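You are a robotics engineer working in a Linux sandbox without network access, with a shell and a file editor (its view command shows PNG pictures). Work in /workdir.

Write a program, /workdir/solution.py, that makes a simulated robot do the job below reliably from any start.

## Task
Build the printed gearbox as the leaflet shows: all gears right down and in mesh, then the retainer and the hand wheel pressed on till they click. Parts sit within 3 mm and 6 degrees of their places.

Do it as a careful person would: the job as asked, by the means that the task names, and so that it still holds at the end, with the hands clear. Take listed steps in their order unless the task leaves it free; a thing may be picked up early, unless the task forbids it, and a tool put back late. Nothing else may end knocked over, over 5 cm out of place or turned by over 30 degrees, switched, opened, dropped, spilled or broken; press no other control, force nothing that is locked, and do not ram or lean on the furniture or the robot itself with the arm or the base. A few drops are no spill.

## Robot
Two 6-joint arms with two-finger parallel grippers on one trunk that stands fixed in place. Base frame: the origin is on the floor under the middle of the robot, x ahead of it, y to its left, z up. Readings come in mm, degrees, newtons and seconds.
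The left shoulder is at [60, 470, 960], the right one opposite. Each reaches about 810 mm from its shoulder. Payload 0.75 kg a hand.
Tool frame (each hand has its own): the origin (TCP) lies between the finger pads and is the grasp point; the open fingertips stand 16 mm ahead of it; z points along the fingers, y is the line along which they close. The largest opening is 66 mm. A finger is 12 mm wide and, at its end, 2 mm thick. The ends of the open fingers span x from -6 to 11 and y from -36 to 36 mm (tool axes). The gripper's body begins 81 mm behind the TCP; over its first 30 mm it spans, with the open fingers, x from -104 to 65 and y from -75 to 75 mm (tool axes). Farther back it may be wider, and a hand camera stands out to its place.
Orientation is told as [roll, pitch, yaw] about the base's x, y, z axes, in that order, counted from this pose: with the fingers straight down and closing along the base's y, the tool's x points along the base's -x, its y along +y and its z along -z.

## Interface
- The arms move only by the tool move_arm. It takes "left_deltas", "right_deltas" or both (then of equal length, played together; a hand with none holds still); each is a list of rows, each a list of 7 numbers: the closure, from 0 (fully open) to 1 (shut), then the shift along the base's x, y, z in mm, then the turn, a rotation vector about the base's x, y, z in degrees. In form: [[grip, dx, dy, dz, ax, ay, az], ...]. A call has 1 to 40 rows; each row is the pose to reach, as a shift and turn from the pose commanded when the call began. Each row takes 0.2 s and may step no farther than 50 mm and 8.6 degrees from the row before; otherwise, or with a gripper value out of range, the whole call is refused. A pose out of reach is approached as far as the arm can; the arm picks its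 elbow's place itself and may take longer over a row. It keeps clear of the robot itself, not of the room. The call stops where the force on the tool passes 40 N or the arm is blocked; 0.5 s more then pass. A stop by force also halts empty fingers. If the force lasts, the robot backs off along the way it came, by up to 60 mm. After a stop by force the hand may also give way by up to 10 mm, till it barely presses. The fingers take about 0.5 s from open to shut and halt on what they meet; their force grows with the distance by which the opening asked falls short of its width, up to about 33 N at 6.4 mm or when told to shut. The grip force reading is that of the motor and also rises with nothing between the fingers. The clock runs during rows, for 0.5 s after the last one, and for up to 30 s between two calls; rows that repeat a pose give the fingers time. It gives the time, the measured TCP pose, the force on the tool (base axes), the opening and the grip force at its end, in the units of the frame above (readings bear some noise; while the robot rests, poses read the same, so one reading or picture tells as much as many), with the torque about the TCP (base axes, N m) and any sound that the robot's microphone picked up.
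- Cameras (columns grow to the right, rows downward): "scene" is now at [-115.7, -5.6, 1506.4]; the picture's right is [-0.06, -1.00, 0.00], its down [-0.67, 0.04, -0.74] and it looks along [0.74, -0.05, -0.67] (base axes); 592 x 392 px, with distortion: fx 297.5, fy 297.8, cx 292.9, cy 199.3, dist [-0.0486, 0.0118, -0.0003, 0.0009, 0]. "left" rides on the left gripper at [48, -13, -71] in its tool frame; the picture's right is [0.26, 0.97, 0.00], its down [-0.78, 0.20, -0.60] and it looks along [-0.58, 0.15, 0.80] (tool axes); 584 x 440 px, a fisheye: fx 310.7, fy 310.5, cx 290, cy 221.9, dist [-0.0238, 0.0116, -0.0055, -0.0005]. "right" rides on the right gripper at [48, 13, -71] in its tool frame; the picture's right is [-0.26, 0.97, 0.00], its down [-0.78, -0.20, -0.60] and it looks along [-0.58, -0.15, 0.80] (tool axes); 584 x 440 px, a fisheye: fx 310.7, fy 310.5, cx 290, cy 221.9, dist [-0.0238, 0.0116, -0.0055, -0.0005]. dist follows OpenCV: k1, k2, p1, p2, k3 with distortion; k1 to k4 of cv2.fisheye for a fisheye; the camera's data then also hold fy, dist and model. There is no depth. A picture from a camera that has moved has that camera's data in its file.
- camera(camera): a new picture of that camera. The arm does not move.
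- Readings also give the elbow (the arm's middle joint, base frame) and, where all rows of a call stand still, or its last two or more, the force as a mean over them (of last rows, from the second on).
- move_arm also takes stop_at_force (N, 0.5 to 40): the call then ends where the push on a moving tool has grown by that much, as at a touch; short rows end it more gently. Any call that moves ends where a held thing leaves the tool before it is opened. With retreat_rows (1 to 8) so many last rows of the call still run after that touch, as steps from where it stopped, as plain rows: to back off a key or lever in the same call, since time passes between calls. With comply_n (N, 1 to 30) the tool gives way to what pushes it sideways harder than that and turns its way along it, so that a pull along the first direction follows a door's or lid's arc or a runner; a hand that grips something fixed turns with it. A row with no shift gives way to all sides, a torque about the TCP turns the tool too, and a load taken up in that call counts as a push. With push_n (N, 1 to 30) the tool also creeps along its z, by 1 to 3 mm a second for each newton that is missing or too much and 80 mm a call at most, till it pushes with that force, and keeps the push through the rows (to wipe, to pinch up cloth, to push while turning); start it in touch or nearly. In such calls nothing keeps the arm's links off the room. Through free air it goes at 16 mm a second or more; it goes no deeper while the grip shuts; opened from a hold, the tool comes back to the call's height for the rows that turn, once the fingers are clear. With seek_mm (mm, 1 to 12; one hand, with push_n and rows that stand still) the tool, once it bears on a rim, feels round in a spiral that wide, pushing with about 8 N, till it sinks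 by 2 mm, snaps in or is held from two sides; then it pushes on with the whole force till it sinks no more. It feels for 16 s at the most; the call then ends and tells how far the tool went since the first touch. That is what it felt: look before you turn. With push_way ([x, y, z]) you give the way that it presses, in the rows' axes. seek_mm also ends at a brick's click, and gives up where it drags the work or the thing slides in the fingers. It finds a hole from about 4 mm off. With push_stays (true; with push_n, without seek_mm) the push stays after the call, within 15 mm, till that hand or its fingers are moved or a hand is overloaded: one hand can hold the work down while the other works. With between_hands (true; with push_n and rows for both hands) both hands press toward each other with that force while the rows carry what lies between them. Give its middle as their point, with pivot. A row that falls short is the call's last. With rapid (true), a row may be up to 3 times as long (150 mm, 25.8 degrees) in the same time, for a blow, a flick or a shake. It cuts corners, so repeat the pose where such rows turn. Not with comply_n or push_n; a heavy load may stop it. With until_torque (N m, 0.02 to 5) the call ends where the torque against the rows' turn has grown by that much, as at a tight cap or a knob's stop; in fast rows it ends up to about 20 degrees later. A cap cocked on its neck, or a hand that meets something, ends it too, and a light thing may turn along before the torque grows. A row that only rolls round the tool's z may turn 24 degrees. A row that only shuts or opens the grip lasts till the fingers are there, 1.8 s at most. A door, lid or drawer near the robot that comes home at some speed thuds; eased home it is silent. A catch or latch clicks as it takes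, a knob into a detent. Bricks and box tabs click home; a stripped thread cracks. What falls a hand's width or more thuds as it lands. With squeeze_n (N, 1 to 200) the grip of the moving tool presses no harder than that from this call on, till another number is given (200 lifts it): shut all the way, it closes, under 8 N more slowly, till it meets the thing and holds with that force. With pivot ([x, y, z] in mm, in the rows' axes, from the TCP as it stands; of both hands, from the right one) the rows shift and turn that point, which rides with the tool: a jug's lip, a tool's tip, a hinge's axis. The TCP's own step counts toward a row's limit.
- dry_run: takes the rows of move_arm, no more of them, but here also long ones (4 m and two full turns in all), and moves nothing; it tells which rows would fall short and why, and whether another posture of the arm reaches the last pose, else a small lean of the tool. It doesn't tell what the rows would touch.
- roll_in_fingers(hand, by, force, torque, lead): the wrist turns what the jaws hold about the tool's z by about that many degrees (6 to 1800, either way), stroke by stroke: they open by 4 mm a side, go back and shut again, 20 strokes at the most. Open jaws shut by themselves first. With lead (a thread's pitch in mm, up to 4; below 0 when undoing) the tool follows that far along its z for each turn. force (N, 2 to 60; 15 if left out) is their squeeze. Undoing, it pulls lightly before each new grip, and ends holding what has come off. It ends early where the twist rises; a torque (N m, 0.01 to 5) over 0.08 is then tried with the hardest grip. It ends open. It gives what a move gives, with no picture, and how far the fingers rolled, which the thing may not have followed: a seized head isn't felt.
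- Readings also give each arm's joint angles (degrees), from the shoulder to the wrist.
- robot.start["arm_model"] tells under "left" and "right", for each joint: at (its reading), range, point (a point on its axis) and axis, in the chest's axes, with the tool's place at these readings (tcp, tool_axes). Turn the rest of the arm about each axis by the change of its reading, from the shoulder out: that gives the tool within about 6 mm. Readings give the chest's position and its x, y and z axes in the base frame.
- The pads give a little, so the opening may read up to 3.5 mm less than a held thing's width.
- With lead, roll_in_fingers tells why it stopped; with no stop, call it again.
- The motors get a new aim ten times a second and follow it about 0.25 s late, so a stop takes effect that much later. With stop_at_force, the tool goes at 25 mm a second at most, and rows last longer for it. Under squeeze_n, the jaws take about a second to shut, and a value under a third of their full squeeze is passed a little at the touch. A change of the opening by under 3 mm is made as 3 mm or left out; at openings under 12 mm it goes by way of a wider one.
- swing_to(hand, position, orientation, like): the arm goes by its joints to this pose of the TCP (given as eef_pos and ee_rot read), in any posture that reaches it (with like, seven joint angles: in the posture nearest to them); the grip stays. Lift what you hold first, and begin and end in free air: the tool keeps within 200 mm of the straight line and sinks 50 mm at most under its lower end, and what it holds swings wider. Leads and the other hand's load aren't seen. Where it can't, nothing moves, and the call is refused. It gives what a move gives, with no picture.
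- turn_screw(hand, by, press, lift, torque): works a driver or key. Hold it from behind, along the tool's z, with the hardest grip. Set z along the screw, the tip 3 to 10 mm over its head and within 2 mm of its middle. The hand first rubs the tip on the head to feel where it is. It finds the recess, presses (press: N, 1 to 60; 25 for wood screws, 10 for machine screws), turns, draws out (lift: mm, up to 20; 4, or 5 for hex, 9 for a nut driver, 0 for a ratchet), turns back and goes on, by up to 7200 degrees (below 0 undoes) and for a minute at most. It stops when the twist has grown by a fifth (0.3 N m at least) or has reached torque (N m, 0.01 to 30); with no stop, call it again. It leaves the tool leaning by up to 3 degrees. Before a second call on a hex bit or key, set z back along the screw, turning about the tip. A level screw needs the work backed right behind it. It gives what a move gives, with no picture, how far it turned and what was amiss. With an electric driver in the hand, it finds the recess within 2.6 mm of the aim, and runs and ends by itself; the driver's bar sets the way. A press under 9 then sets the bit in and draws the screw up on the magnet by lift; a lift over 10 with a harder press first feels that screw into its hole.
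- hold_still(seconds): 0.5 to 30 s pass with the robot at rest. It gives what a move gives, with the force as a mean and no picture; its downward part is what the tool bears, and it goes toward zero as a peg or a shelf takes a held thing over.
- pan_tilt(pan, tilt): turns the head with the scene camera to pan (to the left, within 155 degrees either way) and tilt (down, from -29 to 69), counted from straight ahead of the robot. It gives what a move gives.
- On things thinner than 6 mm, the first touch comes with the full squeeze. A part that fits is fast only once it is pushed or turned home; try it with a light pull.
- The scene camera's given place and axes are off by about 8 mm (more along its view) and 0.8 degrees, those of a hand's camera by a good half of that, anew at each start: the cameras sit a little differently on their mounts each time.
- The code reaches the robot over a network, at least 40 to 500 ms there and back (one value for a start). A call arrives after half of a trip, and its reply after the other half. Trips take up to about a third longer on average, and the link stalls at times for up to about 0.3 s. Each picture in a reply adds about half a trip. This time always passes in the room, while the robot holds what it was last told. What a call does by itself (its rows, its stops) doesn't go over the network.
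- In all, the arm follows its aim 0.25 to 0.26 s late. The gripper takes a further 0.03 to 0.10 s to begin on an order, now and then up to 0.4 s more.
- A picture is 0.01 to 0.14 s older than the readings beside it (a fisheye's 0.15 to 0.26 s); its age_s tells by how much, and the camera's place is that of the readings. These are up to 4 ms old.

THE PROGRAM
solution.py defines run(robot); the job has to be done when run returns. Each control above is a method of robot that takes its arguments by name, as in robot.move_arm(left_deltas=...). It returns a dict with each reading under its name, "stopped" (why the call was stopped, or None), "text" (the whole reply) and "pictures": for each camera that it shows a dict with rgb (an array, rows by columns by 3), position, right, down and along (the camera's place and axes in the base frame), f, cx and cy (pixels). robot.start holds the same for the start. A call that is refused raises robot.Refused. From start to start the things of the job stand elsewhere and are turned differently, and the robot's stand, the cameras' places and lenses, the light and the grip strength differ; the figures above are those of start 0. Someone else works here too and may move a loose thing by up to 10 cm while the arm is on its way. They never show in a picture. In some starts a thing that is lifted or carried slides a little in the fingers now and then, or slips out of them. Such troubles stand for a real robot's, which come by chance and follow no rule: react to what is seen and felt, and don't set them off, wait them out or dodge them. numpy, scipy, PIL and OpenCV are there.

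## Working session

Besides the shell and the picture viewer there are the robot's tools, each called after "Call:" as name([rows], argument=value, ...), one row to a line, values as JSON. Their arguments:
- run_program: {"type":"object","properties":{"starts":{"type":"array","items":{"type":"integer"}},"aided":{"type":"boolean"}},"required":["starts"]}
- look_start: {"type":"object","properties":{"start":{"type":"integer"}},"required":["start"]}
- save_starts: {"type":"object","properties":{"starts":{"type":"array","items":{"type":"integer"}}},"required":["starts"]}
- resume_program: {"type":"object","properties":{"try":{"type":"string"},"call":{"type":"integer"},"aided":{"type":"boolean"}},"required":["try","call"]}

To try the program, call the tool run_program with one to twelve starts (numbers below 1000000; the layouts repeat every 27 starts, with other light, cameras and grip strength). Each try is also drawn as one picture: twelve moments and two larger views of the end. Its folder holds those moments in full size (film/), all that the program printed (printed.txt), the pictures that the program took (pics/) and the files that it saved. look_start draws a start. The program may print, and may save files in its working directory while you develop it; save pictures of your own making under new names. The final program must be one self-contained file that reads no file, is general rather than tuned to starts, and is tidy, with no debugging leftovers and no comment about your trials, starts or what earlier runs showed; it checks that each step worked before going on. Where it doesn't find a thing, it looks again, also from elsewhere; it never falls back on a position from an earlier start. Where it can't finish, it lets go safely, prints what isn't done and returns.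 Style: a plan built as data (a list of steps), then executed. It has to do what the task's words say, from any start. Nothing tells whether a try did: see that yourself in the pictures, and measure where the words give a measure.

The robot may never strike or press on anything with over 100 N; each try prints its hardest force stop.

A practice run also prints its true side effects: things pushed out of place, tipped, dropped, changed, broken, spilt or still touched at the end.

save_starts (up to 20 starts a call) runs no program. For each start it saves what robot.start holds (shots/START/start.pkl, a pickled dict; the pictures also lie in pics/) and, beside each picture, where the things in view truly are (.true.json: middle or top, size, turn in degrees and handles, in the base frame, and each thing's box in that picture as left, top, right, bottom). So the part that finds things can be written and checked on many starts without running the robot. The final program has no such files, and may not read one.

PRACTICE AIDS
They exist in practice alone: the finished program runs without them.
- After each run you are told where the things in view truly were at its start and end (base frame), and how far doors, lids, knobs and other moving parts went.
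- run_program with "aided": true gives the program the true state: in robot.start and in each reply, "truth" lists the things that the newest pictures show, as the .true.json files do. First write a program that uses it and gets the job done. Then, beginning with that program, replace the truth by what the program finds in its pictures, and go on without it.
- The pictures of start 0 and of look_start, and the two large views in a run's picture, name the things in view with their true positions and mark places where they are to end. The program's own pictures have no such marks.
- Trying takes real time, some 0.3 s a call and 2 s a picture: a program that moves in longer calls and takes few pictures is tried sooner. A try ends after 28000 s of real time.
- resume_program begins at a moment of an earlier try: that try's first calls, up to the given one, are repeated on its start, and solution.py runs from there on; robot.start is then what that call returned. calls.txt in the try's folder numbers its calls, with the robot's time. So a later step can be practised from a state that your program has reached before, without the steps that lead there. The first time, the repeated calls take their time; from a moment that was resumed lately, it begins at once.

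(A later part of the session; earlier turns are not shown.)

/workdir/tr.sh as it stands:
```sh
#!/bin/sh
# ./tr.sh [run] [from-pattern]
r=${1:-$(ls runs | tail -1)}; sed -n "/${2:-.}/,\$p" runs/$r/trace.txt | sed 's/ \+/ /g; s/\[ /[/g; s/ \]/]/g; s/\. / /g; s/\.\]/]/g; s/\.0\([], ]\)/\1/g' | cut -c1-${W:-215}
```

Call:
run_program(starts=[5,6,7,8,9,10,12,13,17,18,19,22], aided=true)

```text
start 5: the program ran to its end; ended at 1128 s after 448 calls; force stops 0; side effects: none; picture: runs/025_start5/film.png
truly, at the start (base frame, mm): sun gear middle [402.0, 118.0, 773.0], turned -120.0 degrees; planet gear middle [429.0, -155.0, 762.0], turned 93.0 degrees; planet gear middle [472.0, -255.0, 762.0], turned -73.0 degrees; planet gear middle [628.0, -165.0, 762.0], turned -56.0 degrees; ring gear middle [631.0, 107.0, 757.0], turned -8.0 degrees; three-armed retainer middle [600.0, -257.0, 763.0], turned -70.0 degrees; hand wheel middle [495.0, 62.0, 759.0], turned 101.0 degrees; gearbox base middle [555.0, -60.0, 771.0], turned -90.0 degrees; gearbox kit board middle [550.0, -60.0, 745.0], turned -90.0 degrees; folded teal t-shirt middle [522.0, -500.0, 792.0], turned -90.0 degrees; folded teal t-shirt middle [533.0, -501.0, 771.0], turned -89.0 degrees; folded teal t-shirt middle [524.0, -498.0, 750.0], turned -91.0 degrees
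truly, at the end (base frame, mm): sun gear middle [558.0, -60.0, 789.0], turned -126.0 degrees; planet gear middle [543.0, -86.0, 772.0], turned 113.0 degrees; planet gear middle [587.0, -60.0, 772.0], turned -66.0 degrees; planet gear middle [542.0, -35.0, 772.0], turned -68.0 degrees; ring gear middle [631.0, 107.0, 757.0], turned -8.0 degrees; three-armed retainer middle [600.0, -257.0, 763.0], turned -70.0 degrees; hand wheel middle [495.0, 62.0, 759.0], turned 101.0 degrees; folded teal t-shirt middle [522.0, -500.0, 792.0], turned -90.0 degrees; teal t-shirt middle [565.0, 423.0, 779.0], its own corners (two of the hem, then the upper outer ends) [[561.0, 343.0, 746.0], [542.0, 419.0, 745.0], [664.0, 440.0, 745.0], [492.0, 363.0, 747.0]], the middle of its top edge [618.0, 514.0, 745.0], 17% lying open; folded teal t-shirt middle [533.0, -501.0, 771.0], turned -89.0 degrees; washing tub middle [575.0, 415.0, 770.0], turned 0.0 degrees; folded teal t-shirt middle [524.0, -498.0, 750.0], turned -91.0 degrees; gearbox base middle [558.0, -60.0, 771.0], turned -89.0 degrees; boxed spool middle [350.0, 746.0, 1055.0], turned 0.0 degrees; gearbox kit board middle [550.0, -60.0, 745.0], turned -90.0 degrees; boxed spool middle [435.0, 754.0, 1055.0], turned 0.0 degrees
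Stopped: the ring gear doesn't stay where it is seen. Not done: ring gear round the planets; retainer pressed on till it clicks; hand wheel pressed on till it clicks.

start 6: the program ran to its end; ended at 627 s after 290 calls; force stops 0; side effects: none; picture: runs/025_start6/film.png
truly, at the start (base frame, mm): sun gear middle [472.0, 145.0, 779.0], turned -79.0 degrees; planet gear middle [407.0, -176.0, 752.0], turned -172.0 degrees; planet gear middle [472.0, -255.0, 762.0], turned -73.0 degrees; planet gear middle [628.0, -165.0, 762.0], turned -56.0 degrees; ring gear middle [599.0, 147.0, 757.0], turned -84.0 degrees; three-armed retainer middle [600.0, -257.0, 763.0], turned -70.0 degrees; hand wheel middle [416.0, 77.0, 756.0], turned -147.0 degrees; gearbox base middle [555.0, -60.0, 771.0], turned -90.0 degrees; gearbox kit board middle [550.0, -60.0, 745.0], turned -90.0 degrees; folded teal t-shirt middle [522.0, -500.0, 792.0], turned -90.0 degrees; folded teal t-shirt middle [533.0, -501.0, 771.0], turned -89.0 degrees; folded teal t-shirt middle [524.0, -498.0, 750.0], turned -91.0 degrees; teal t-shirt middle [565.0, 423.0, 779.0], its own corners (two of the hem, then the upper outer ends) [[561.0, 343.0, 746.0], [542.0, 419.0, 745.0], [664.0, 440.0, 745.0], [492.0, 363.0, 747.0]], the middle of its top edge [618.0, 514.0, 745.0], 17% lying open
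truly, at the end (base frame, mm): sun gear middle [557.0, -59.0, 789.0], turned -97.0 degrees; planet gear middle [541.0, -85.0, 772.0], turned -127.0 degrees; planet gear middle [586.0, -59.0, 772.0], turned -70.0 degrees; planet gear middle [542.0, -33.0, 772.0], turned -68.0 degrees; ring gear middle [557.0, -60.0, 767.0], turned -149.0 degrees; three-armed retainer middle [568.0, -59.0, 788.0], turned -91.0 degrees; hand wheel middle [557.0, -59.0, 816.0], turned -178.0 degrees; folded teal t-shirt middle [522.0, -500.0, 792.0], turned -90.0 degrees; teal t-shirt middle [565.0, 423.0, 779.0], its own corners (two of the hem, then the upper outer ends) [[561.0, 343.0, 746.0], [542.0, 419.0, 745.0], [664.0, 440.0, 745.0], [492.0, 363.0, 747.0]], the middle of its top edge [618.0, 514.0, 745.0], 17% lying open; folded teal t-shirt middle [533.0, -501.0, 771.0], turned -89.0 degrees; washing tub middle [575.0, 415.0, 770.0], turned 0.0 degrees; folded teal t-shirt middle [524.0, -498.0, 750.0], turned -91.0 degrees; boxed spool middle [350.0, 746.0, 1055.0], turned 0.0 degrees; gearbox base middle [557.0, -59.0, 771.0], turned -91.0 degrees; gearbox kit board middle [550.0, -60.0, 745.0], turned -90.0 degrees; boxed spool middle [435.0, 754.0, 1055.0], turned 0.0 degrees
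The gearbox is built.

start 7: the program ran to its end; ended at 358 s after 195 calls; force stops 0; side effects: none; picture: runs/025_start7/film.png
truly, at the start (base frame, mm): sun gear middle [352.0, 129.0, 752.0], turned -46.0 degrees; planet gear middle [475.0, -175.0, 762.0], turned -90.0 degrees; planet gear middle [472.0, -255.0, 762.0], turned -73.0 degrees; planet gear middle [628.0, -165.0, 762.0], turned -56.0 degrees; ring gear middle [621.0, 87.0, 757.0], turned 25.0 degrees; three-armed retainer middle [600.0, -256.0, 763.0], turned -70.0 degrees; hand wheel middle [427.0, 55.0, 759.0], turned 147.0 degrees; folded teal t-shirt middle [522.0, -500.0, 792.0], turned -90.0 degrees; folded teal t-shirt middle [533.0, -501.0, 771.0], turned -89.0 degrees; folded teal t-shirt middle [525.0, -497.0, 750.0], turned -91.0 degrees; gearbox base middle [555.0, -60.0, 771.0], turned -90.0 degrees; gearbox kit board middle [550.0, -60.0, 745.0], turned -90.0 degrees
truly, at the end (base frame, mm): sun gear middle [352.0, 129.0, 752.0], turned -46.0 degrees; planet gear middle [475.0, -175.0, 762.0], turned -90.0 degrees; planet gear middle [472.0, -255.0, 762.0], turned -73.0 degrees; planet gear middle [628.0, -165.0, 762.0], turned -56.0 degrees; ring gear middle [621.0, 87.0, 757.0], turned 25.0 degrees; three-armed retainer middle [600.0, -256.0, 763.0], turned -70.0 degrees; hand wheel middle [427.0, 55.0, 759.0], turned 147.0 degrees; folded teal t-shirt middle [522.0, -500.0, 792.0], turned -90.0 degrees; folded teal t-shirt middle [533.0, -501.0, 771.0], turned -89.0 degrees; teal t-shirt middle [565.0, 424.0, 779.0], its own corners (two of the hem, then the upper outer ends) [[560.0, 343.0, 746.0], [542.0, 419.0, 745.0], [663.0, 440.0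, 745.0], [492.0, 363.0, 747.0]], the middle of its top edge [618.0, 514.0, 745.0], 17% lying open; folded teal t-shirt middle [525.0, -497.0, 750.0], turned -91.0 degrees; washing tub middle [575.0, 415.0, 770.0], turned 0.0 degrees; gearbox base middle [555.0, -60.0, 771.0], turned -90.0 degrees; gearbox kit board middle [550.0, -60.0, 745.0], turned -90.0 degrees; boxed spool middle [350.0, 746.0, 1055.0], turned 0.0 degrees; boxed spool middle [435.0, 754.0, 1055.0], turned 0.0 degrees
Stopped: it found no way there; nothing moved. Not done: sun gear onto the centre pin; first planet gear onto a tall pin; second planet gear onto a tall pin; third planet gear onto a tall pin; ring gear round the planets; retainer pressed on till it clicks; hand wheel pressed on till it clicks.

start 8: the program ran to its end; ended at 506 s after 275 calls; force stops 0; side effects: none; picture: runs/025_start8/film.png
truly, at the start (base frame, mm): sun gear middle [472.0, 145.0, 779.0], turned -79.0 degrees; planet gear middle [413.0, -167.0, 758.0], turned 143.0 degrees; planet gear middle [472.0, -255.0, 762.0], turned -73.0 degrees; planet gear middle [628.0, -165.0, 762.0], turned -56.0 degrees; ring gear middle [620.0, 150.0, 757.0], turned -34.0 degrees; three-armed retainer middle [600.0, -257.0, 763.0], turned -70.0 degrees; hand wheel middle [429.0, 84.0, 759.0], turned 35.0 degrees; folded teal t-shirt middle [522.0, -500.0, 792.0], turned -90.0 degrees; folded teal t-shirt middle [533.0, -501.0, 771.0], turned -89.0 degrees; gearbox base middle [555.0, -60.0, 771.0], turned -90.0 degrees; gearbox kit board middle [550.0, -60.0, 745.0], turned -90.0 degrees; folded teal t-shirt middle [524.0, -498.0, 750.0], turned -91.0 degrees; teal t-shirt middle [565.0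, 423.0, 779.0], its own corners (two of the hem, then the upper outer ends) [[561.0, 343.0, 746.0], [542.0, 419.0, 745.0], [664.0, 440.0, 745.0], [492.0, 363.0, 747.0]], the middle of its top edge [618.0, 514.0, 745.0], 17% lying open; washing tub middle [575.0, 415.0, 770.0], turned 0.0 degrees
truly, at the end (base frame, mm): sun gear middle [556.0, -59.0, 789.0], turned -113.0 degrees; planet gear middle [540.0, -85.0, 772.0], turned -84.0 degrees; planet gear middle [585.0, -59.0, 772.0], turned -51.0 degrees; planet gear middle [541.0, -33.0, 772.0], turned -83.0 degrees; ring gear middle [556.0, -58.0, 767.0], turned -104.0 degrees; three-armed retainer middle [566.0, -59.0, 788.0], turned -90.0 degrees; hand wheel middle [556.0, -59.0, 816.0], turned 26.0 degrees; teal t-shirt middle [565.0, 423.0, 779.0], its own corners (two of the hem, then the upper outer ends) [[561.0, 343.0, 746.0], [542.0, 419.0, 745.0], [664.0, 440.0, 745.0], [492.0, 363.0, 747.0]], the middle of its top edge [618.0, 514.0, 745.0], 17% lying open; folded teal t-shirt middle [522.0, -500.0, 792.0], turned -90.0 degrees; washing tub middle [575.0, 415.0, 770.0], turned 0.0 degrees; folded teal t-shirt middle [533.0, -501.0, 771.0], turned -89.0 degrees; folded teal t-shirt middle [524.0, -498.0, 750.0], turned -91.0 degrees; gearbox base middle [555.0, -59.0, 771.0], turned -90.0 degrees; boxed spool middle [350.0, 746.0, 1055.0], turned 0.0 degrees; gearbox kit board middle [550.0, -60.0, 745.0], turned -90.0 degrees; boxed spool middle [435.0, 754.0, 1055.0], turned 0.0 degrees
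The gearbox is built.

start 9: the program ran to its end; ended at 815 s after 331 calls; force stops 0; side effects: none; picture: runs/025_start9/film.png
truly, at the start (base frame, mm): sun gear middle [472.0, 145.0, 779.0], turned -79.0 degrees; planet gear middle [416.0, -136.0, 759.0], turned -21.0 degrees; planet gear middle [472.0, -255.0, 762.0], turned -73.0 degrees; planet gear middle [628.0, -165.0, 762.0], turned -56.0 degrees; ring gear middle [590.0, 120.0, 757.0], turned -86.0 degrees; three-armed retainer middle [600.0, -257.0, 763.0], turned -70.0 degrees; hand wheel middle [414.0, 95.0, 756.0], turned -168.0 degrees; gearbox base middle [555.0, -60.0, 771.0], turned -90.0 degrees; gearbox kit board middle [550.0, -60.0, 745.0], turned -90.0 degrees
truly, at the end (base frame, mm): sun gear middle [556.0, -55.0, 789.0], turned -118.0 degrees; planet gear middle [539.0, -79.0, 772.0], turned 2.0 degrees; planet gear middle [586.0, -57.0, 772.0], turned -55.0 degrees; planet gear middle [544.0, -28.0, 772.0], turned -85.0 degrees; ring gear middle [556.0, -54.0, 767.0], turned -157.0 degrees; three-armed retainer middle [567.0, -55.0, 788.0], turned -95.0 degrees; hand wheel middle [556.0, -55.0, 816.0], turned -44.0 degrees; teal t-shirt middle [565.0, 423.0, 779.0], its own corners (two of the hem, then the upper outer ends) [[561.0, 343.0, 746.0], [542.0, 419.0, 745.0], [664.0, 440.0, 745.0], [492.0, 363.0, 747.0]], the middle of its top edge [618.0, 514.0, 745.0], 17% lying open; folded teal t-shirt middle [522.0, -500.0, 792.0], turned -90.0 degrees; folded teal t-shirt middle [533.0, -501.0, 771.0], turned -89.0 degrees; washing tub middle [575.0, 415.0, 770.0], turned 0.0 degrees; folded teal t-shirt middle [524.0, -498.0, 750.0], turned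 -91.0 degrees; boxed spool middle [350.0, 746.0, 1055.0], turned 0.0 degrees; gearbox base middle [557.0, -55.0, 771.0], turned -95.0 degrees; gearbox kit board middle [550.0, -60.0, 745.0], turned -90.0 degrees; boxed spool middle [435.0, 754.0, 1055.0], turned 0.0 degrees
The gearbox is built.

start 10: the program ran to its end; ended at 489 s after 267 calls; force stops 0; side effects: none; picture: runs/025_start10/film.png
truly, at the start (base frame, mm): sun gear middle [477.0, 114.0, 779.0], turned -4.0 degrees; planet gear middle [439.0, -171.0, 762.0], turned 76.0 degrees; planet gear middle [474.0, -241.0, 762.0], turned 20.0 degrees; planet gear middle [628.0, -165.0, 762.0], turned -56.0 degrees; ring gear middle [571.0, 110.0, 757.0], turned 80.0 degrees; three-armed retainer middle [600.0, -257.0, 763.0], turned -70.0 degrees; hand wheel middle [478.0, 58.0, 759.0], turned -90.0 degrees; gearbox base middle [555.0, -60.0, 771.0], turned -90.0 degrees; gearbox kit board middle [550.0, -60.0, 745.0], turned -90.0 degrees; folded teal t-shirt middle [522.0, -500.0, 792.0], turned -90.0 degrees; folded teal t-shirt middle [533.0, -501.0, 771.0], turned -89.0 degrees; teal t-shirt middle [565.0, 423.0, 779.0], its own corners (two of the hem, then the upper outer ends) [[561.0, 343.0, 746.0], [542.0, 419.0, 745.0], [664.0, 440.0, 745.0], [492.0, 363.0, 747.0]], the middle of its top edge [618.0, 514.0, 745.0], 17% lying open; folded teal t-shirt middle [524.0, -498.0, 750.0], turned -91.0 degrees; washing tub middle [575.0, 415.0, 770.0], turned 0.0 degrees
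truly, at the end (base frame, mm): sun gear middle [556.0, -57.0, 789.0], turned -39.0 degrees; planet gear middle [586.0, -57.0, 772.0], turned 87.0 degrees; planet gear middle [541.0, -31.0, 772.0], turned 26.0 degrees; planet gear middle [541.0, -83.0, 772.0], turned -38.0 degrees; ring gear middle [556.0, -57.0, 767.0], turned 23.0 degrees; three-armed retainer middle [567.0, -57.0, 788.0], turned -90.0 degrees; hand wheel middle [556.0, -57.0, 816.0], turned -96.0 degrees; teal t-shirt middle [565.0, 423.0, 779.0], its own corners (two of the hem, then the upper outer ends) [[561.0, 343.0, 746.0], [542.0, 419.0, 745.0], [664.0, 440.0, 745.0], [492.0, 363.0, 747.0]], the middle of its top edge [618.0, 514.0, 745.0], 17% lying open; folded teal t-shirt middle [522.0, -500.0, 792.0], turned -90.0 degrees; folded teal t-shirt middle [533.0, -501.0, 771.0], turned -89.0 degrees; washing tub middle [575.0, 415.0, 770.0], turned 0.0 degrees; folded teal t-shirt middle [524.0, -498.0, 750.0], turned -91.0 degrees; boxed spool middle [350.0, 746.0, 1055.0], turned 0.0 degrees; gearbox base middle [556.0, -57.0, 771.0], turned -90.0 degrees; gearbox kit board middle [550.0, -60.0, 745.0], turned -90.0 degrees; boxed spool middle [435.0, 754.0, 1055.0], turned 0.0 degrees
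The gearbox is built.

start 12: the program ran to its end; ended at 1175 s after 529 calls; force stops 0; side effects: gb knob is still touched; picture: runs/025_start12/film.png
truly, at the start (base frame, mm): sun gear middle [403.0, 238.0, 773.0], turned -41.0 degrees; planet gear middle [442.0, -74.0, 762.0], turned -126.0 degrees; planet gear middle [459.0, -163.0, 762.0], turned -41.0 degrees; planet gear middle [628.0, -65.0, 762.0], turned -56.0 degrees; ring gear middle [609.0, 230.0, 757.0], turned 125.0 degrees; three-armed retainer middle [600.0, -156.0, 763.0], turned -70.0 degrees; hand wheel middle [491.0, 186.0, 759.0], turned 120.0 degrees; gearbox base middle [555.0, 40.0, 771.0], turned -90.0 degrees; gearbox kit board middle [550.0, 40.0, 745.0], turned -90.0 degrees; folded teal t-shirt middle [522.0, -400.0, 792.0], turned -90.0 degrees; teal t-shirt middle [565.0, 524.0, 779.0], its own corners (two of the hem, then the upper outer ends) [[560.0, 443.0, 746.0], [542.0, 519.0, 745.0], [663.0, 540.0, 745.0], [492.0, 463.0, 747.0]], the middle of its top edge [618.0, 614.0, 745.0], 17% lying open; folded teal t-shirt middle [533.0, -401.0, 771.0], turned -89.0 degrees; folded teal t-shirt middle [525.0, -397.0, 750.0], turned -91.0 degrees
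truly, at the end (base frame, mm): sun gear middle [558.0, 41.0, 789.0], turned -66.0 degrees; planet gear middle [587.0, 40.0, 772.0], turned -132.0 degrees; planet gear middle [544.0, 68.0, 772.0], turned -12.0 degrees; planet gear middle [542.0, 16.0, 772.0], turned -44.0 degrees; ring gear middle [558.0, 41.0, 767.0], turned 109.0 degrees; three-armed retainer middle [552.0, 51.0, 788.0], turned 28.0 degrees; hand wheel middle [388.0, 342.0, 987.0], turned -147.0 degrees; gearbox base middle [557.0, 41.0, 771.0], turned -92.0 degrees; gearbox kit board middle [550.0, 40.0, 745.0], turned -90.0 degrees; gearbox leaflet middle [847.0, -21.0, 873.0], turned -91.0 degrees; teal t-shirt middle [565.0, 524.0, 779.0], its own corners (two of the hem, then the upper outer ends) [[560.0, 443.0, 746.0], [542.0, 519.0, 745.0], [663.0, 540.0, 745.0], [492.0, 463.0, 747.0]], the middle of its top edge [618.0, 614.0, 745.0], 17% lying open; washing tub middle [575.0, 515.0, 770.0], turned 0.0 degrees; folded teal t-shirt middle [522.0, -400.0, 792.0], turned -90.0 degrees; folded teal t-shirt middle [525.0, -397.0, 750.0], turned -91.0 degrees; folded teal t-shirt middle [533.0, -401.0, 771.0], turned -89.0 degrees
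eError: Non-positive determinant (left-handed or null coordinate frame) in rotation matrix 0: [[ 0.1 -1.1  0. ]
 [-1.1 19.9  0. ]
 [ 0.   0.   1. ]].

start 13: the program ran to its end; ended at 531 s after 277 calls; force stops 0; side effects: none; picture: runs/025_start13/film.png
truly, at the start (base frame, mm): sun gear middle [442.0, 246.0, 779.0], turned -65.0 degrees; planet gear middle [446.0, -93.0, 762.0], turned -35.0 degrees; planet gear middle [472.0, -155.0, 762.0], turned -73.0 degrees; planet gear middle [628.0, -65.0, 762.0], turned -56.0 degrees; ring gear middle [610.0, 256.0, 757.0], turned 10.0 degrees; three-armed retainer middle [600.0, -157.0, 763.0], turned -70.0 degrees; hand wheel middle [418.0, 173.0, 757.0], turned 31.0 degrees; folded teal t-shirt middle [522.0, -400.0, 792.0], turned -90.0 degrees; folded teal t-shirt middle [533.0, -401.0, 771.0], turned -89.0 degrees; teal t-shirt middle [565.0, 523.0, 779.0], its own corners (two of the hem, then the upper outer ends) [[561.0, 443.0, 746.0], [542.0, 519.0, 745.0], [664.0, 540.0, 745.0], [492.0, 463.0, 747.0]], the middle of its top edge [618.0, 614.0, 745.0], 17% lying open; folded teal t-shirt middle [524.0, -398.0, 750.0], turned -91.0 degrees; washing tub middle [575.0, 515.0, 770.0], turned 0.0 degrees; gearbox base middle [555.0, 40.0, 771.0], turned -90.0 degrees; gearbox kit board middle [550.0, 40.0, 745.0], turned -90.0 degrees
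truly, at the end (base frame, mm): sun gear middle [555.0, 42.0, 789.0], turned -91.0 degrees; planet gear middle [585.0, 42.0, 772.0], turned 19.0 degrees; planet gear middle [541.0, 67.0, 772.0], turned -44.0 degrees; planet gear middle [541.0, 16.0, 772.0], turned -44.0 degrees; ring gear middle [555.0, 42.0, 767.0], turned -59.0 degrees; three-armed retainer middle [550.0, 51.0, 788.0], turned 30.0 degrees; hand wheel middle [418.0, 173.0, 757.0], turned 30.0 degrees; folded teal t-shirt middle [522.0, -400.0, 792.0], turned -90.0 degrees; folded teal t-shirt middle [533.0, -401.0, 771.0], turned -89.0 degrees; folded teal t-shirt middle [524.0, -398.0, 750.0], turned -91.0 degrees; teal t-shirt middle [565.0, 523.0, 779.0], its own corners (two of the hem, then the upper outer ends) [[561.0, 443.0, 746.0], [542.0, 519.0, 745.0], [664.0, 540.0, 745.0], [492.0, 463.0, 747.0]], the middle of its top edge [618.0, 614.0, 745.0], 17% lying open; washing tub middle [575.0, 515.0, 770.0], turned 0.0 degrees; gearbox base middle [556.0, 42.0, 771.0], turned -90.0 degrees; gearbox kit board middle [550.0, 40.0, 745.0], turned -90.0 degrees
Stopped: the hand wheel is not to be seen. Not done: hand wheel pressed on till it clicks.

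start 17: the program ran to its end; ended at 457 s after 203 calls; force stops 0; side effects: none; picture: runs/025_start17/film.png
truly, at the start (base frame, mm): sun gear middle [484.0, 160.0, 779.0], turned 4.0 degrees; planet gear middle [406.0, -90.0, 757.0], turned 55.0 degrees; planet gear middle [472.0, -205.0, 762.0], turned -73.0 degrees; planet gear middle [628.0, -115.0, 762.0], turned -56.0 degrees; ring gear middle [606.0, 163.0, 757.0], turned 46.0 degrees; three-armed retainer middle [600.0, -207.0, 763.0], turned -70.0 degrees; hand wheel middle [417.0, 132.0, 756.0], turned -149.0 degrees; gearbox base middle [555.0, -10.0, 771.0], turned -90.0 degrees; gearbox kit board middle [550.0, -10.0, 745.0], turned -90.0 degrees; folded teal t-shirt middle [522.0, -450.0, 792.0], turned -90.0 degrees; folded teal t-shirt middle [533.0, -451.0, 771.0], turned -89.0 degrees; folded teal t-shirt middle [524.0, -448.0, 750.0], turned -91.0 degrees; teal t-shirt middle [565.0, 473.0, 779.0], its own corners (two of the hem, then the upper outer ends) [[561.0, 393.0, 746.0], [542.0, 469.0, 745.0], [664.0, 490.0, 745.0], [492.0, 413.0, 747.0]], the middle of its top edge [618.0, 564.0, 745.0], 17% lying open
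truly, at the end (base frame, mm): sun gear middle [557.0, -10.0, 789.0], turned -29.0 degrees; planet gear middle [542.0, -36.0, 772.0], turned 102.0 degrees; planet gear middle [543.0, 16.0, 772.0], turned -49.0 degrees; planet gear middle [587.0, -11.0, 772.0], turned 11.0 degrees; ring gear middle [606.0, 163.0, 757.0], turned 46.0 degrees; three-armed retainer middle [600.0, -207.0, 763.0], turned -70.0 degrees; hand wheel middle [417.0, 132.0, 756.0], turned -149.0 degrees; folded teal t-shirt middle [522.0, -450.0, 792.0], turned -90.0 degrees; folded teal t-shirt middle [533.0, -451.0, 771.0], turned -89.0 degrees; folded teal t-shirt middle [524.0, -448.0, 750.0], turned -91.0 degrees; teal t-shirt middle [565.0, 473.0, 779.0], its own corners (two of the hem, then the upper outer ends) [[561.0, 393.0, 746.0], [542.0, 469.0, 745.0], [664.0, 490.0, 745.0], [492.0, 413.0, 747.0]], the middle of its top edge [618.0, 564.0, 745.0], 17% lying open; washing tub middle [575.0, 465.0, 770.0], turned 0.0 degrees; gearbox base middle [557.0, -10.0, 771.0], turned -92.0 degrees; gearbox kit board middle [550.0, -10.0, 745.0], turned -90.0 degrees
Stopped: there is no way to take the ring gear. Not done: ring gear round the planets; retainer pressed on till it clicks; hand wheel pressed on till it clicks.

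start 18: the program ran to its end; ended at 123 s after 43 calls; force stops 0; side effects: none; picture: runs/025_start18/film.png
truly, at the start (base frame, mm): sun gear middle [355.0, 154.0, 752.0], turned -50.0 degrees; planet gear middle [436.0, -180.0, 762.0], turned -136.0 degrees; planet gear middle [472.0, -255.0, 762.0], turned -73.0 degrees; planet gear middle [628.0, -165.0, 762.0], turned -56.0 degrees; ring gear middle [584.0, 154.0, 757.0], turned -109.0 degrees; three-armed retainer middle [600.0, -257.0, 763.0], turned -70.0 degrees; hand wheel middle [461.0, 88.0, 759.0], turned 56.0 degrees; folded teal t-shirt middle [522.0, -500.0, 792.0], turned -90.0 degrees; folded teal t-shirt middle [533.0, -501.0, 771.0], turned -89.0 degrees; gearbox base middle [555.0, -60.0, 771.0], turned -90.0 degrees; gearbox kit board middle [550.0, -60.0, 745.0], turned -90.0 degrees; folded teal t-shirt middle [524.0, -498.0, 750.0], turned -91.0 degrees; teal t-shirt middle [565.0, 423.0, 779.0], its own corners (two of the hem, then the upper outer ends) [[561.0, 343.0, 746.0], [542.0, 419.0, 745.0], [664.0, 440.0, 745.0], [492.0, 363.0, 747.0]], the middle of its top edge [618.0, 514.0, 745.0], 17% lying open; washing tub middle [575.0, 415.0, 770.0], turned 0.0 degrees
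truly, at the end (base frame, mm): sun gear middle [355.0, 154.0, 752.0], turned -50.0 degrees; planet gear middle [436.0, -180.0, 762.0], turned -136.0 degrees; planet gear middle [472.0, -255.0, 762.0], turned -73.0 degrees; planet gear middle [628.0, -165.0, 762.0], turned -56.0 degrees; ring gear middle [584.0, 154.0, 757.0], turned -109.0 degrees; three-armed retainer middle [600.0, -257.0, 763.0], turned -70.0 degrees; hand wheel middle [461.0, 88.0, 759.0], turned 56.0 degrees; teal t-shirt middle [565.0, 423.0, 779.0], its own corners (two of the hem, then the upper outer ends) [[561.0, 343.0, 746.0], [542.0, 419.0, 745.0], [664.0, 440.0, 745.0], [492.0, 363.0, 747.0]], the middle of its top edge [618.0, 514.0, 745.0], 17% lying open; folded teal t-shirt middle [522.0, -500.0, 792.0], turned -90.0 degrees; washing tub middle [575.0, 415.0, 770.0], turned 0.0 degrees; folded teal t-shirt middle [533.0, -501.0, 771.0], turned -89.0 degrees; folded teal t-shirt middle [524.0, -498.0, 750.0], turned -91.0 degrees; gearbox base middle [555.0, -60.0, 771.0], turned -90.0 degrees; gearbox kit board middle [550.0, -60.0, 745.0], turned -90.0 degrees; boxed spool middle [350.0, 746.0, 1055.0], turned 0.0 degrees; boxed spool middle [435.0, 754.0, 1055.0], turned 0.0 degrees
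Stopped: there is no way to take the sun gear. Not done: sun gear onto the centre pin; first planet gear onto a tall pin; second planet gear onto a tall pin; third planet gear onto a tall pin; ring gear round the planets; retainer pressed on till it clicks; hand wheel pressed on till it clicks.

start 19: the program ran to its end; ended at 593 s after 272 calls; force stops 0; side effects: none; picture: runs/025_start19/film.png
truly, at the start (base frame, mm): sun gear middle [472.0, 145.0, 779.0], turned -79.0 degrees; planet gear middle [413.0, -167.0, 758.0], turned 36.0 degrees; planet gear middle [415.0, -255.0, 758.0], turned -176.0 degrees; planet gear middle [619.0, -156.0, 762.0], turned -18.0 degrees; ring gear middle [625.0, 162.0, 757.0], turned 83.0 degrees; three-armed retainer middle [600.0, -257.0, 763.0], turned -70.0 degrees; hand wheel middle [468.0, 70.0, 759.0], turned -81.0 degrees; gearbox base middle [555.0, -60.0, 771.0], turned -90.0 degrees; gearbox kit board middle [550.0, -60.0, 745.0], turned -90.0 degrees; teal t-shirt middle [565.0, 423.0, 779.0], its own corners (two of the hem, then the upper outer ends) [[561.0, 343.0, 746.0], [542.0, 419.0, 745.0], [664.0, 440.0, 745.0], [492.0, 363.0, 747.0]], the middle of its top edge [618.0, 514.0, 745.0], 17% lying open; washing tub middle [575.0, 415.0, 770.0], turned 0.0 degrees; folded teal t-shirt middle [522.0, -500.0, 792.0], turned -90.0 degrees; folded teal t-shirt middle [533.0, -501.0, 771.0], turned -89.0 degrees; folded teal t-shirt middle [524.0, -498.0, 750.0], turned -91.0 degrees
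truly, at the end (base frame, mm): sun gear middle [558.0, -61.0, 789.0], turned -109.0 degrees; planet gear middle [542.0, -35.0, 772.0], turned 40.0 degrees; planet gear middle [544.0, -87.0, 772.0], turned -141.0 degrees; planet gear middle [588.0, -60.0, 772.0], turned -21.0 degrees; ring gear middle [558.0, -60.0, 767.0], turned 19.0 degrees; three-armed retainer middle [569.0, -60.0, 788.0], turned -88.0 degrees; hand wheel middle [558.0, -61.0, 816.0], turned -134.0 degrees; teal t-shirt middle [565.0, 423.0, 779.0], its own corners (two of the hem, then the upper outer ends) [[561.0, 343.0, 746.0], [542.0, 419.0, 745.0], [664.0, 440.0, 745.0], [492.0, 363.0, 747.0]], the middle of its top edge [618.0, 514.0, 745.0], 17% lying open; folded teal t-shirt middle [522.0, -500.0, 792.0], turned -90.0 degrees; washing tub middle [575.0, 415.0, 770.0], turned 0.0 degrees; folded teal t-shirt middle [533.0, -501.0, 771.0], turned -89.0 degrees; folded teal t-shirt middle [524.0, -498.0, 750.0], turned -91.0 degrees; gearbox base middle [558.0, -61.0, 771.0], turned -88.0 degrees; boxed spool middle [350.0, 746.0, 1055.0], turned 0.0 degrees; gearbox kit board middle [550.0, -60.0, 745.0], turned -90.0 degrees; boxed spool middle [435.0, 754.0, 1055.0], turned 0.0 degrees
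The gearbox is built.

start 22: the program ran to its end; ended at 380 s after 161 calls; force stops 0; side effects: none; picture: runs/025_start22/film.png
truly, at the start (base frame, mm): sun gear middle [466.0, 118.0, 779.0], turned -79.0 degrees; planet gear middle [395.0, -142.0, 752.0], turned 145.0 degrees; planet gear middle [414.0, -242.0, 758.0], turned 132.0 degrees; planet gear middle [628.0, -165.0, 762.0], turned -56.0 degrees; ring gear middle [599.0, 158.0, 757.0], turned -155.0 degrees; three-armed retainer middle [600.0, -257.0, 763.0], turned -70.0 degrees; hand wheel middle [451.0, 49.0, 759.0], turned -10.0 degrees; gearbox base middle [555.0, -60.0, 771.0], turned -90.0 degrees; gearbox kit board middle [550.0, -60.0, 745.0], turned -90.0 degrees
truly, at the end (base frame, mm): sun gear middle [557.0, -60.0, 789.0], turned -71.0 degrees; planet gear middle [586.0, -60.0, 772.0], turned 149.0 degrees; planet gear middle [414.0, -242.0, 758.0], turned 132.0 degrees; planet gear middle [541.0, -35.0, 772.0], turned -61.0 degrees; ring gear middle [599.0, 158.0, 757.0], turned -155.0 degrees; three-armed retainer middle [600.0, -256.0, 763.0], turned -70.0 degrees; hand wheel middle [451.0, 49.0, 759.0], turned -10.0 degrees; teal t-shirt middle [565.0, 423.0, 779.0], its own corners (two of the hem, then the upper outer ends) [[561.0, 343.0, 746.0], [542.0, 419.0, 745.0], [664.0, 440.0, 745.0], [492.0, 363.0, 747.0]], the middle of its top edge [618.0, 514.0, 745.0], 17% lying open; folded teal t-shirt middle [522.0, -500.0, 792.0], turned -90.0 degrees; folded teal t-shirt middle [533.0, -501.0, 771.0], turned -89.0 degrees; washing tub middle [575.0, 415.0, 770.0], turned 0.0 degrees; folded teal t-shirt middle [524.0, -498.0, 750.0],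 turned -91.0 degrees; gearbox base middle [557.0, -61.0, 771.0], turned -88.0 degrees; gearbox kit board middle [550.0, -60.0, 745.0], turned -90.0 degrees; boxed spool middle [350.0, 746.0, 1055.0], turned 0.0 degrees; boxed spool middle [435.0, 754.0, 1055.0], turned 0.0 degrees
Stopped: there is no way to take the planet gear. Not done: third planet gear onto a tall pin; ring gear round the planets; retainer pressed on till it clicks; hand wheel pressed on till it clicks.
```

```bash
cd /workdir; python3 dev/sum.py 025; python3 dev/bias.py 025
```

```text
5 | Stopped: the ring gear doesn't stay where it is seen. Not done: ring gear round the planet 448 calls 434+1141s a0.54 h0.49 i0.57 | ee R.x R.. R.. R.. ??????????????????????????????????????????????????????????????
      22 !get_bearings the hands' cameras don't show the base 
      222 !approach the ring gear doesn't stay where it is seen 
      254 !approach the ring gear doesn't stay where it is seen 
      286 !approach the ring gear doesn't stay where it is seen 
      318 !approach the ring gear doesn't stay where it is seen 
      350 !approach the ring gear doesn't stay where it is seen 
      382 !approach the ring gear doesn't stay where it is seen 
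      414 !approach the ring gear doesn't stay where it is seen 
      446 !approach the ring gear doesn't stay where it is seen 
6 | ok 290 calls 194+1038s a0.44 h0.43 i0.49 | - L.. R.. Rx.. R.. L.. R..* eRx..*
      22 !get_bearings the base doesn't stay where it is seen 
7 | Stopped: it found no way there; nothing moved. Not done: sun gear onto the centre pin; fir 195 calls 262+352s a1 h1 i1 | e -
      26 "left hand out of reach, approached as far as the arm can: row 33 (row 33: the arm would meet 
      29 "left hand out of reach, approached as far as the arm can: row 1 (row 1: the arm would meet th
      32 "left hand out of reach, approached as far as the arm can: row 1 (row 1: the arm would meet th
      35 "left hand out of reach, approached as far as the arm can: row 1 (row 1: the arm would meet th
      38 "left hand out of reach, approached as far as the arm can: row 1 (row 1: the arm would meet th
      41 "left hand out of reach, approached as far as the arm can: row 1 (row 1: the arm would meet th
      44 "left hand out of reach, approached as far as the arm can: row 1 (row 1: the arm would meet th
      47 "left hand out of reach, approached as far as the arm can: row 1 (row 1: the arm would meet th
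      49 !approach the sun gear doesn't stay where it is seen 
      50 "left hand out of reach, approached as far as the arm can: row 1 (row 1: the arm would meet th
      53 "left hand out of reach, approached as far as the arm can: row 1 (row 1: the arm would meet th
      56 "left hand out of reach, approached as far as the arm can: row 1 (row 1: the arm would meet th
      59 "left hand out of reach, approached as far as the arm can: row 1 (row 1: the arm would meet th
      62 "left hand out of reach, approached as far as the arm can: row 1 (row 1: the arm would meet th
8 | ok 275 calls 196+917s a0.44 h0.45 i0.51 | ee L. R.. Rx.. R.. L.. R..* Rx..*
9 | ok 331 calls 269+1176s a0.48 h0.49 i0.59 | e L.. R... Rxxxx R.. L.. R.x* e?e?L/..*
      230 !approach the hand wheel is not to be seen 
      256 !approach the hand wheel doesn't stay where it is seen 
      278 !approach the hand wheel doesn't stay where it is seen 
10 | ok 267 calls 192+896s a0.42 h0.38 i0.46 | e R... R.. R.. R.x.. L/xx.. R..* R..*
12 | eError: Non-positive determinant (left-handed or null coordinate frame) in rotation matrix 529 calls 253+1613s a0.39 h0.44 i0.21 | e L.. L.. R.. Rx.. L.. eR..* Lxxx..u/uuu./uuu.A.???e?????Lxuu.u/xeLu.eLuuu.u/xeLu
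      347 NOT PLACED hand wheel a0.51/0.65 m0.21/0.00 [-0. -0.1 -1. 0.3 -0.1] TRUE [-151. 21. -1.] t0 y136 base [557. 41. -92.] 
      355 !approach the hand wheel is not to be seen 
      407 "left hand out of reach, approached as far as the arm can: row 13 (row 13: the arm would meet 
      408 REFUSED swing_to it found no way there; nothing moved 
      409 "left hand out of reach, approached as far as the arm can: row 7 (row 7: the arm would meet th
      439 "left hand out of reach, approached as far as the arm can: row 16 (row 16: the arm would meet 
      441 REFUSED move_arm row 1 steps farther than a row can; nothing moved 
      498 "left hand out of reach, approached as far as the arm can: row 9 (row 9: the arm would meet th
      499 REFUSED swing_to it found no way there; nothing moved 
      500 "left hand out of reach, approached as far as the arm can: row 7 (row 7: the arm would meet th
      Traceback (most recent call last): 
       File "solution.py", line 1885, in run 
       else: _run(robot) 
       ~~~~^^^^^^^ 
13 | Stopped: the hand wheel is not to be seen. Not done: hand wheel pressed on till it clicks. 277 calls 188+853s a0.51 h0.45 i0.59 | e L.. L.. R.x R.... L.. eR..* e??e??e??e??e??e??e??e
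      233 !approach the hand wheel is not to be seen 
      239 !approach the hand wheel is not to be seen 
      245 !approach the hand wheel is not to be seen 
      251 !approach the hand wheel is not to be seen 
      257 !approach the hand wheel is not to be seen 
      263 !approach the hand wheel is not to be seen 
      269 !approach the hand wheel is not to be seen 
      275 !approach the hand wheel is not to be seen 
17 | Stopped: there is no way to take the ring gear. Not done: ring gear round the planets; ret 203 calls 301+620s a0.53 h0.43 i0.6 | ee L/xxx.. R.. R.. R/.x. ?eeeeeeee
      187 !approach there is no way to take the ring gear 
      189 !approach there is no way to take the ring gear 
      191 !approach there is no way to take the ring gear 
      193 !approach there is no way to take the ring gear 
      195 !approach there is no way to take the ring gear 
      197 !approach there is no way to take the ring gear 
      199 !approach there is no way to take the ring gear 
      201 !approach there is no way to take the ring gear 
18 | Stopped: there is no way to take the sun gear. Not done: sun gear onto the centre pin; fir 43 calls 171+115s a1 h1 i1 | e eeeeeeee
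      27 !approach there is no way to take the sun gear 
      29 !approach there is no way to take the sun gear 
      31 !approach there is no way to take the sun gear 
      33 !approach there is no way to take the sun gear 
      35 !approach there is no way to take the sun gear 
      37 !approach there is no way to take the sun gear 
      39 !approach there is no way to take the sun gear 
      41 !approach there is no way to take the sun gear 
19 | ok 272 calls 185+1007s a0.47 h0.42 i0.58 | e Lx.. R... R.x R.. L.. R..* ??L..*
      231 !take the hand wheel is not between the fingers 
22 | Stopped: there is no way to take the planet gear. Not done: third planet gear onto a tall  161 calls 217+458s a0.54 h0.49 i0.61 | e R.. R../ R.. eeeeeeee
      22 !get_bearings the hands' cameras don't show the base 
      145 !approach there is no way to take the planet gear 
      147 !approach there is no way to take the planet gear 
      149 !approach there is no way to take the planet gear 
      151 !approach there is no way to take the planet gear 
      153 !approach there is no way to take the planet gear 
      155 !approach there is no way to take the planet gear 
      157 !approach there is no way to take the planet gear 
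      159 !approach there is no way to take the planet gear 
sun gear     n26 true-est along/side/up mean [ 0.32 -0.01  0.01] sd [0.46 0.28 0.45] far/angle/tilt/true tilt [100.91  58.8    0.34   0.46]
planet gear  n74 true-est along/side/up mean [0.02 0.01 0.01] sd [0.63 0.49 0.47] far/angle/tilt/true tilt [98.65 57.99  0.43  1.09]
ring gear    n20 true-est along/side/up mean [-1.33  0.04  0.48] sd [0.56 0.56 0.67] far/angle/tilt/true tilt [108.64  72.4    0.44   0.35]
retainer     n16 true-est along/side/up mean [-0.59  0.15  0.35] sd [0.58 0.46 0.61] far/angle/tilt/true tilt [98.46 56.6   0.41  0.19]
hand wheel   n25 true-est along/side/up mean [-0.55  0.42 -0.03] sd [0.83 0.59 0.42] far/angle/tilt/true tilt [95.1  64.38  0.42  0.84]
```

```bash
cd /workdir; W=200 ./tr.sh 025_start5 | sed -n '1,14p'; W=200 ./tr.sh 025_start5 "== ring" | head -14; echo; W=200 ./tr.sh 025_start17 | sed -n '1,10p';  W=200 ./tr.sh 025_start17 "== ring" | head -8; echo; W=260 ./tr.sh 025_start7 | sed -n '1,14p'; grep -m3 -h "would meet" runs/025_start7/calls.txt | cut -c1-400
```

```text
[0 0+0s] == find the base and the parts
[22 13+46s] TROUBLE in get_bearings the hands' cameras don't show the base
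[44 24+87s] TROUBLE in get_bearings the hands' cameras don't show the base
[66 76+126s] base [559.5 -63 752.6] -0.72 board [553.3 -60.4 752.6] left [-1 0.2 0.9 0.6 -3.5 2.1] [50.5 -11 -68.2] right [-1.1 -0.2 -0.2 0.7 0.2 -1] [46.7 14.1 -71.9]
[66 76+126s] sun ge [417.4 120.5 744.6] tilt 18 yaw 1 s0.78 d311
[66 76+126s] planet [436.2 -156.5 752.7] tilt 1 yaw 2 s0.97 d234
[66 76+126s] planet [628.4 -169.8 752.7] tilt 1 yaw 4 s0.91 d244
[66 76+126s] planet [477.4 -254.8 752.7] tilt 0 yaw 15 s0.88 d303
[66 76+126s] ring g [635.2 101.7 753.3] tilt 1 yaw 2 s0.63 d402
[66 76+126s] retain [592.1 -261.4 752.8] tilt 0 yaw 20 s0.87 d292
[66 76+126s] hand w [500.8 58.4 752.7] tilt 0 yaw 13 s0.77 d307
[69 82+145s] examined sun ge [417.4 120.5 744.6] tilt 18 yaw 1 s0.78 dinf -> sun ge [415.3 115.1 742.7] tilt 26 yaw -3 s0.60 d167
[71 86+150s] examined ring g [628.5 104.7 753.2] tilt 1 yaw 2 s0.60 dinf -> ring g [635.5 100.4 743.9] tilt 0 yaw 1 s0.89 d172
[71 86+150s] == sun gear onto the centre pin
[193 165+547s] == ring gear round the planets
[193 166+547s] plan left ring g [636.2 99.9 753.1] tilt 0 yaw 1 s0.63 d326 cost 3 pick hd -62 ln 45 open 33 -> home [563 -65] hd -70 ln 45 drop 0 q [66 43 36]
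[196 169+556s] plan left ring g [625.6 110.7 753.5] tilt 1 yaw 7 s0.57 d141 cost 3 pick hd 4 ln 46 open 33 -> home [563 -65] hd -30 ln 45 drop 0 q [66 43 32]
[198 170+565s] SEARCH [625.4 110.7 752.6]
[200 173+570s] plan left ring g [629.6 104.2 753] tilt 0 yaw 2 s0.90 d214 cost 3.1 pick hd -1 ln 45 open 33 -> home [563 -65] hd -30 ln 45 drop 0 q [66 43 32]
[202 178+576s] SEARCH [629.5 104.1 752.6]
[204 180+580s] plan left ring g [629.7 103.4 752.8] tilt 0 yaw 2 s0.92 d208 cost 3.1 pick hd -1 ln 45 open 33 -> home [563 -65] hd -30 ln 45 drop 0 q [66 43 32]
[206 183+586s] SEARCH [629.7 103.4 752.6]
[208 186+590s] plan left ring g [630.1 103.3 752.8] tilt 0 yaw 2 s0.91 d209 cost 3.1 pick hd -1 ln 45 open 33 -> home [563 -65] hd -30 ln 45 drop 0 q [66 43 32]
[210 190+596s] SEARCH [630.1 103.3 752.6]
[212 192+600s] plan left ring g [629.9 103.3 752.8] tilt 0 yaw 2 s0.91 d208 cost 3.1 pick hd -1 ln 45 open 33 -> home [563 -65] hd -30 ln 45 drop 0 q [66 43 32]
[214 195+605s] SEARCH [629.9 103.3 752.6]
[216 197+610s] plan left ring g [629.7 103.5 752.9] tilt 0 yaw 2 s0.92 d209 cost 3.1 pick hd -1 ln 45 open 33 -> home [563 -65] hd -30 ln 45 drop 0 q [66 43 32]
[218 199+615s] SEARCH [629.7 103.5 752.6]

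[0 0+0s] == find the base and the parts
[22 56+49s] base [558.2 -12.6 751] -0.7 board [552.4 -12.3 751] left [-0.8 0.2 0.2 0.2 -2 -1.9] [49.2 -15 -72.4] right [-0.9 0 -0.2 1.7 -0 -1.1] [47.5 20 -69]
[22 56+49s] sun ge [489.8 157.8 751] tilt 0 yaw 3 s0.83 d332
[22 56+49s] planet [471.9 -205.2 751] tilt 0 yaw 15 s0.91 d291
[22 56+49s] planet [629.6 -117.1 751] tilt 0 yaw 4 s0.90 d247
[22 56+49s] planet [414.6 -92.2 743.2] tilt 20 yaw 25 s0.68 d248
[22 56+49s] ring g [601.6 159.6 751.3] tilt 0 yaw -2 s0.80 d286
[22 56+49s] retain [590.8 -211.5 751.2] tilt 0 yaw 19 s0.89 d283
[22 56+49s] hand w [427.3 132.3 749.8] tilt 28 yaw 4 s0.70 d320
[24 63+65s] examined planet [414.6 -92.2 743.2] tilt 20 yaw 25 s0.68 dinf -> planet [473.1 -204.7 751] tilt 0 yaw 16 s1.00 d198 planet [412.9 -88.1 746.1] tilt 17 yaw -7 s0.85 d163
[178 144+538s] == ring gear round the planets
[178 150+538s] plan left ring g [604.3 158.8 751.5] tilt 1 yaw 7 s0.69 d232 cost 1.8 pick hd 5 ln 40 open 33 -> home [561 -11] hd -35 ln 40 drop 0 q [58 57 27]
[181 151+550s] SEARCH [604.3 158.7 751]
[183 157+555s] plan left ring g [606.7 159.9 751.2] tilt 0 yaw -2 s0.92 d212 cost 1.9 pick hd -69 ln 40 open 33 -> home [561 -11] hd -70 ln 40 drop 0 q [58 58 34]
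[185 211+564s] plan None
[185 271+564s] plan None
[187 273+585s] examined ring g [610.5 160.2 747.7] tilt 1 yaw 9 s0.87 dinf -> ring g [609.4 157.9 746.4] tilt 0 yaw -2 s0.90 d167
[187 273+585s] TROUBLE in approach there is no way to take the ring gear

[0 0+0s] == find the base and the parts
[22 82+46s] base [553.7 -66.1 748.3] -0.47 board [547.5 -64.8 748.3] left [-0.8 0.2 -0.2 0.1 -1.3 0.1] [44 -15.1 -67.3] right [0.5 0.3 -0.1 -3 1.1 -0.7] [53 19.7 -76.6]
[22 82+46s] sun ge [380.9 128.4 756.7] tilt 102 yaw 13 s0.64 d300
[22 82+46s] planet [473.6 -180.4 748.4] tilt 1 yaw -1 s0.89 d186
[22 82+46s] planet [625.5 -171.6 748.3] tilt 0 yaw 33 s0.87 d236
[22 82+46s] planet [469.1 -258.7 748.3] tilt 0 yaw 15 s0.80 d296
[22 82+46s] ring g [620.4 80.1 748.6] tilt 0 yaw 5 s0.71 d218
[22 82+46s] retain [587 -265.8 748.5] tilt 0 yaw 20 s0.80 d292
[22 82+46s] hand w [427 50.4 748.3] tilt 0 yaw 2 s0.79 d217
[24 87+65s] examined sun ge [380.9 128.4 756.7] tilt 102 yaw 13 s0.64 dinf -> sun ge [380.6 124.6 757.8] tilt 101 yaw 19 s0.77 d158
[24 87+65s] == sun gear onto the centre pin
[24 88+65s] plan left sun ge [380.6 124.6 757.8] tilt 101 yaw 19 s0.77 d158 cost 3.2 pick hd -177 ln 46 open 34 -> home [554 -66] hd -65 ln 55 drop 0 q [62 51 25]
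[26 88+76s] SAID ["left hand out of reach, approached as far as the arm can: row 33 (row 33: the arm would meet the robot's body; short by 10 mm and 0 degrees)"]
[28 92+78s] plan left sun ge [380.7 126.6 759.8] tilt 102 yaw 16 s0.80 d173 cost 2.3 pick hd -179 ln 47 open 34 -> home [554 -66] hd -65 ln 55 drop 0 q [62 51 25]
```

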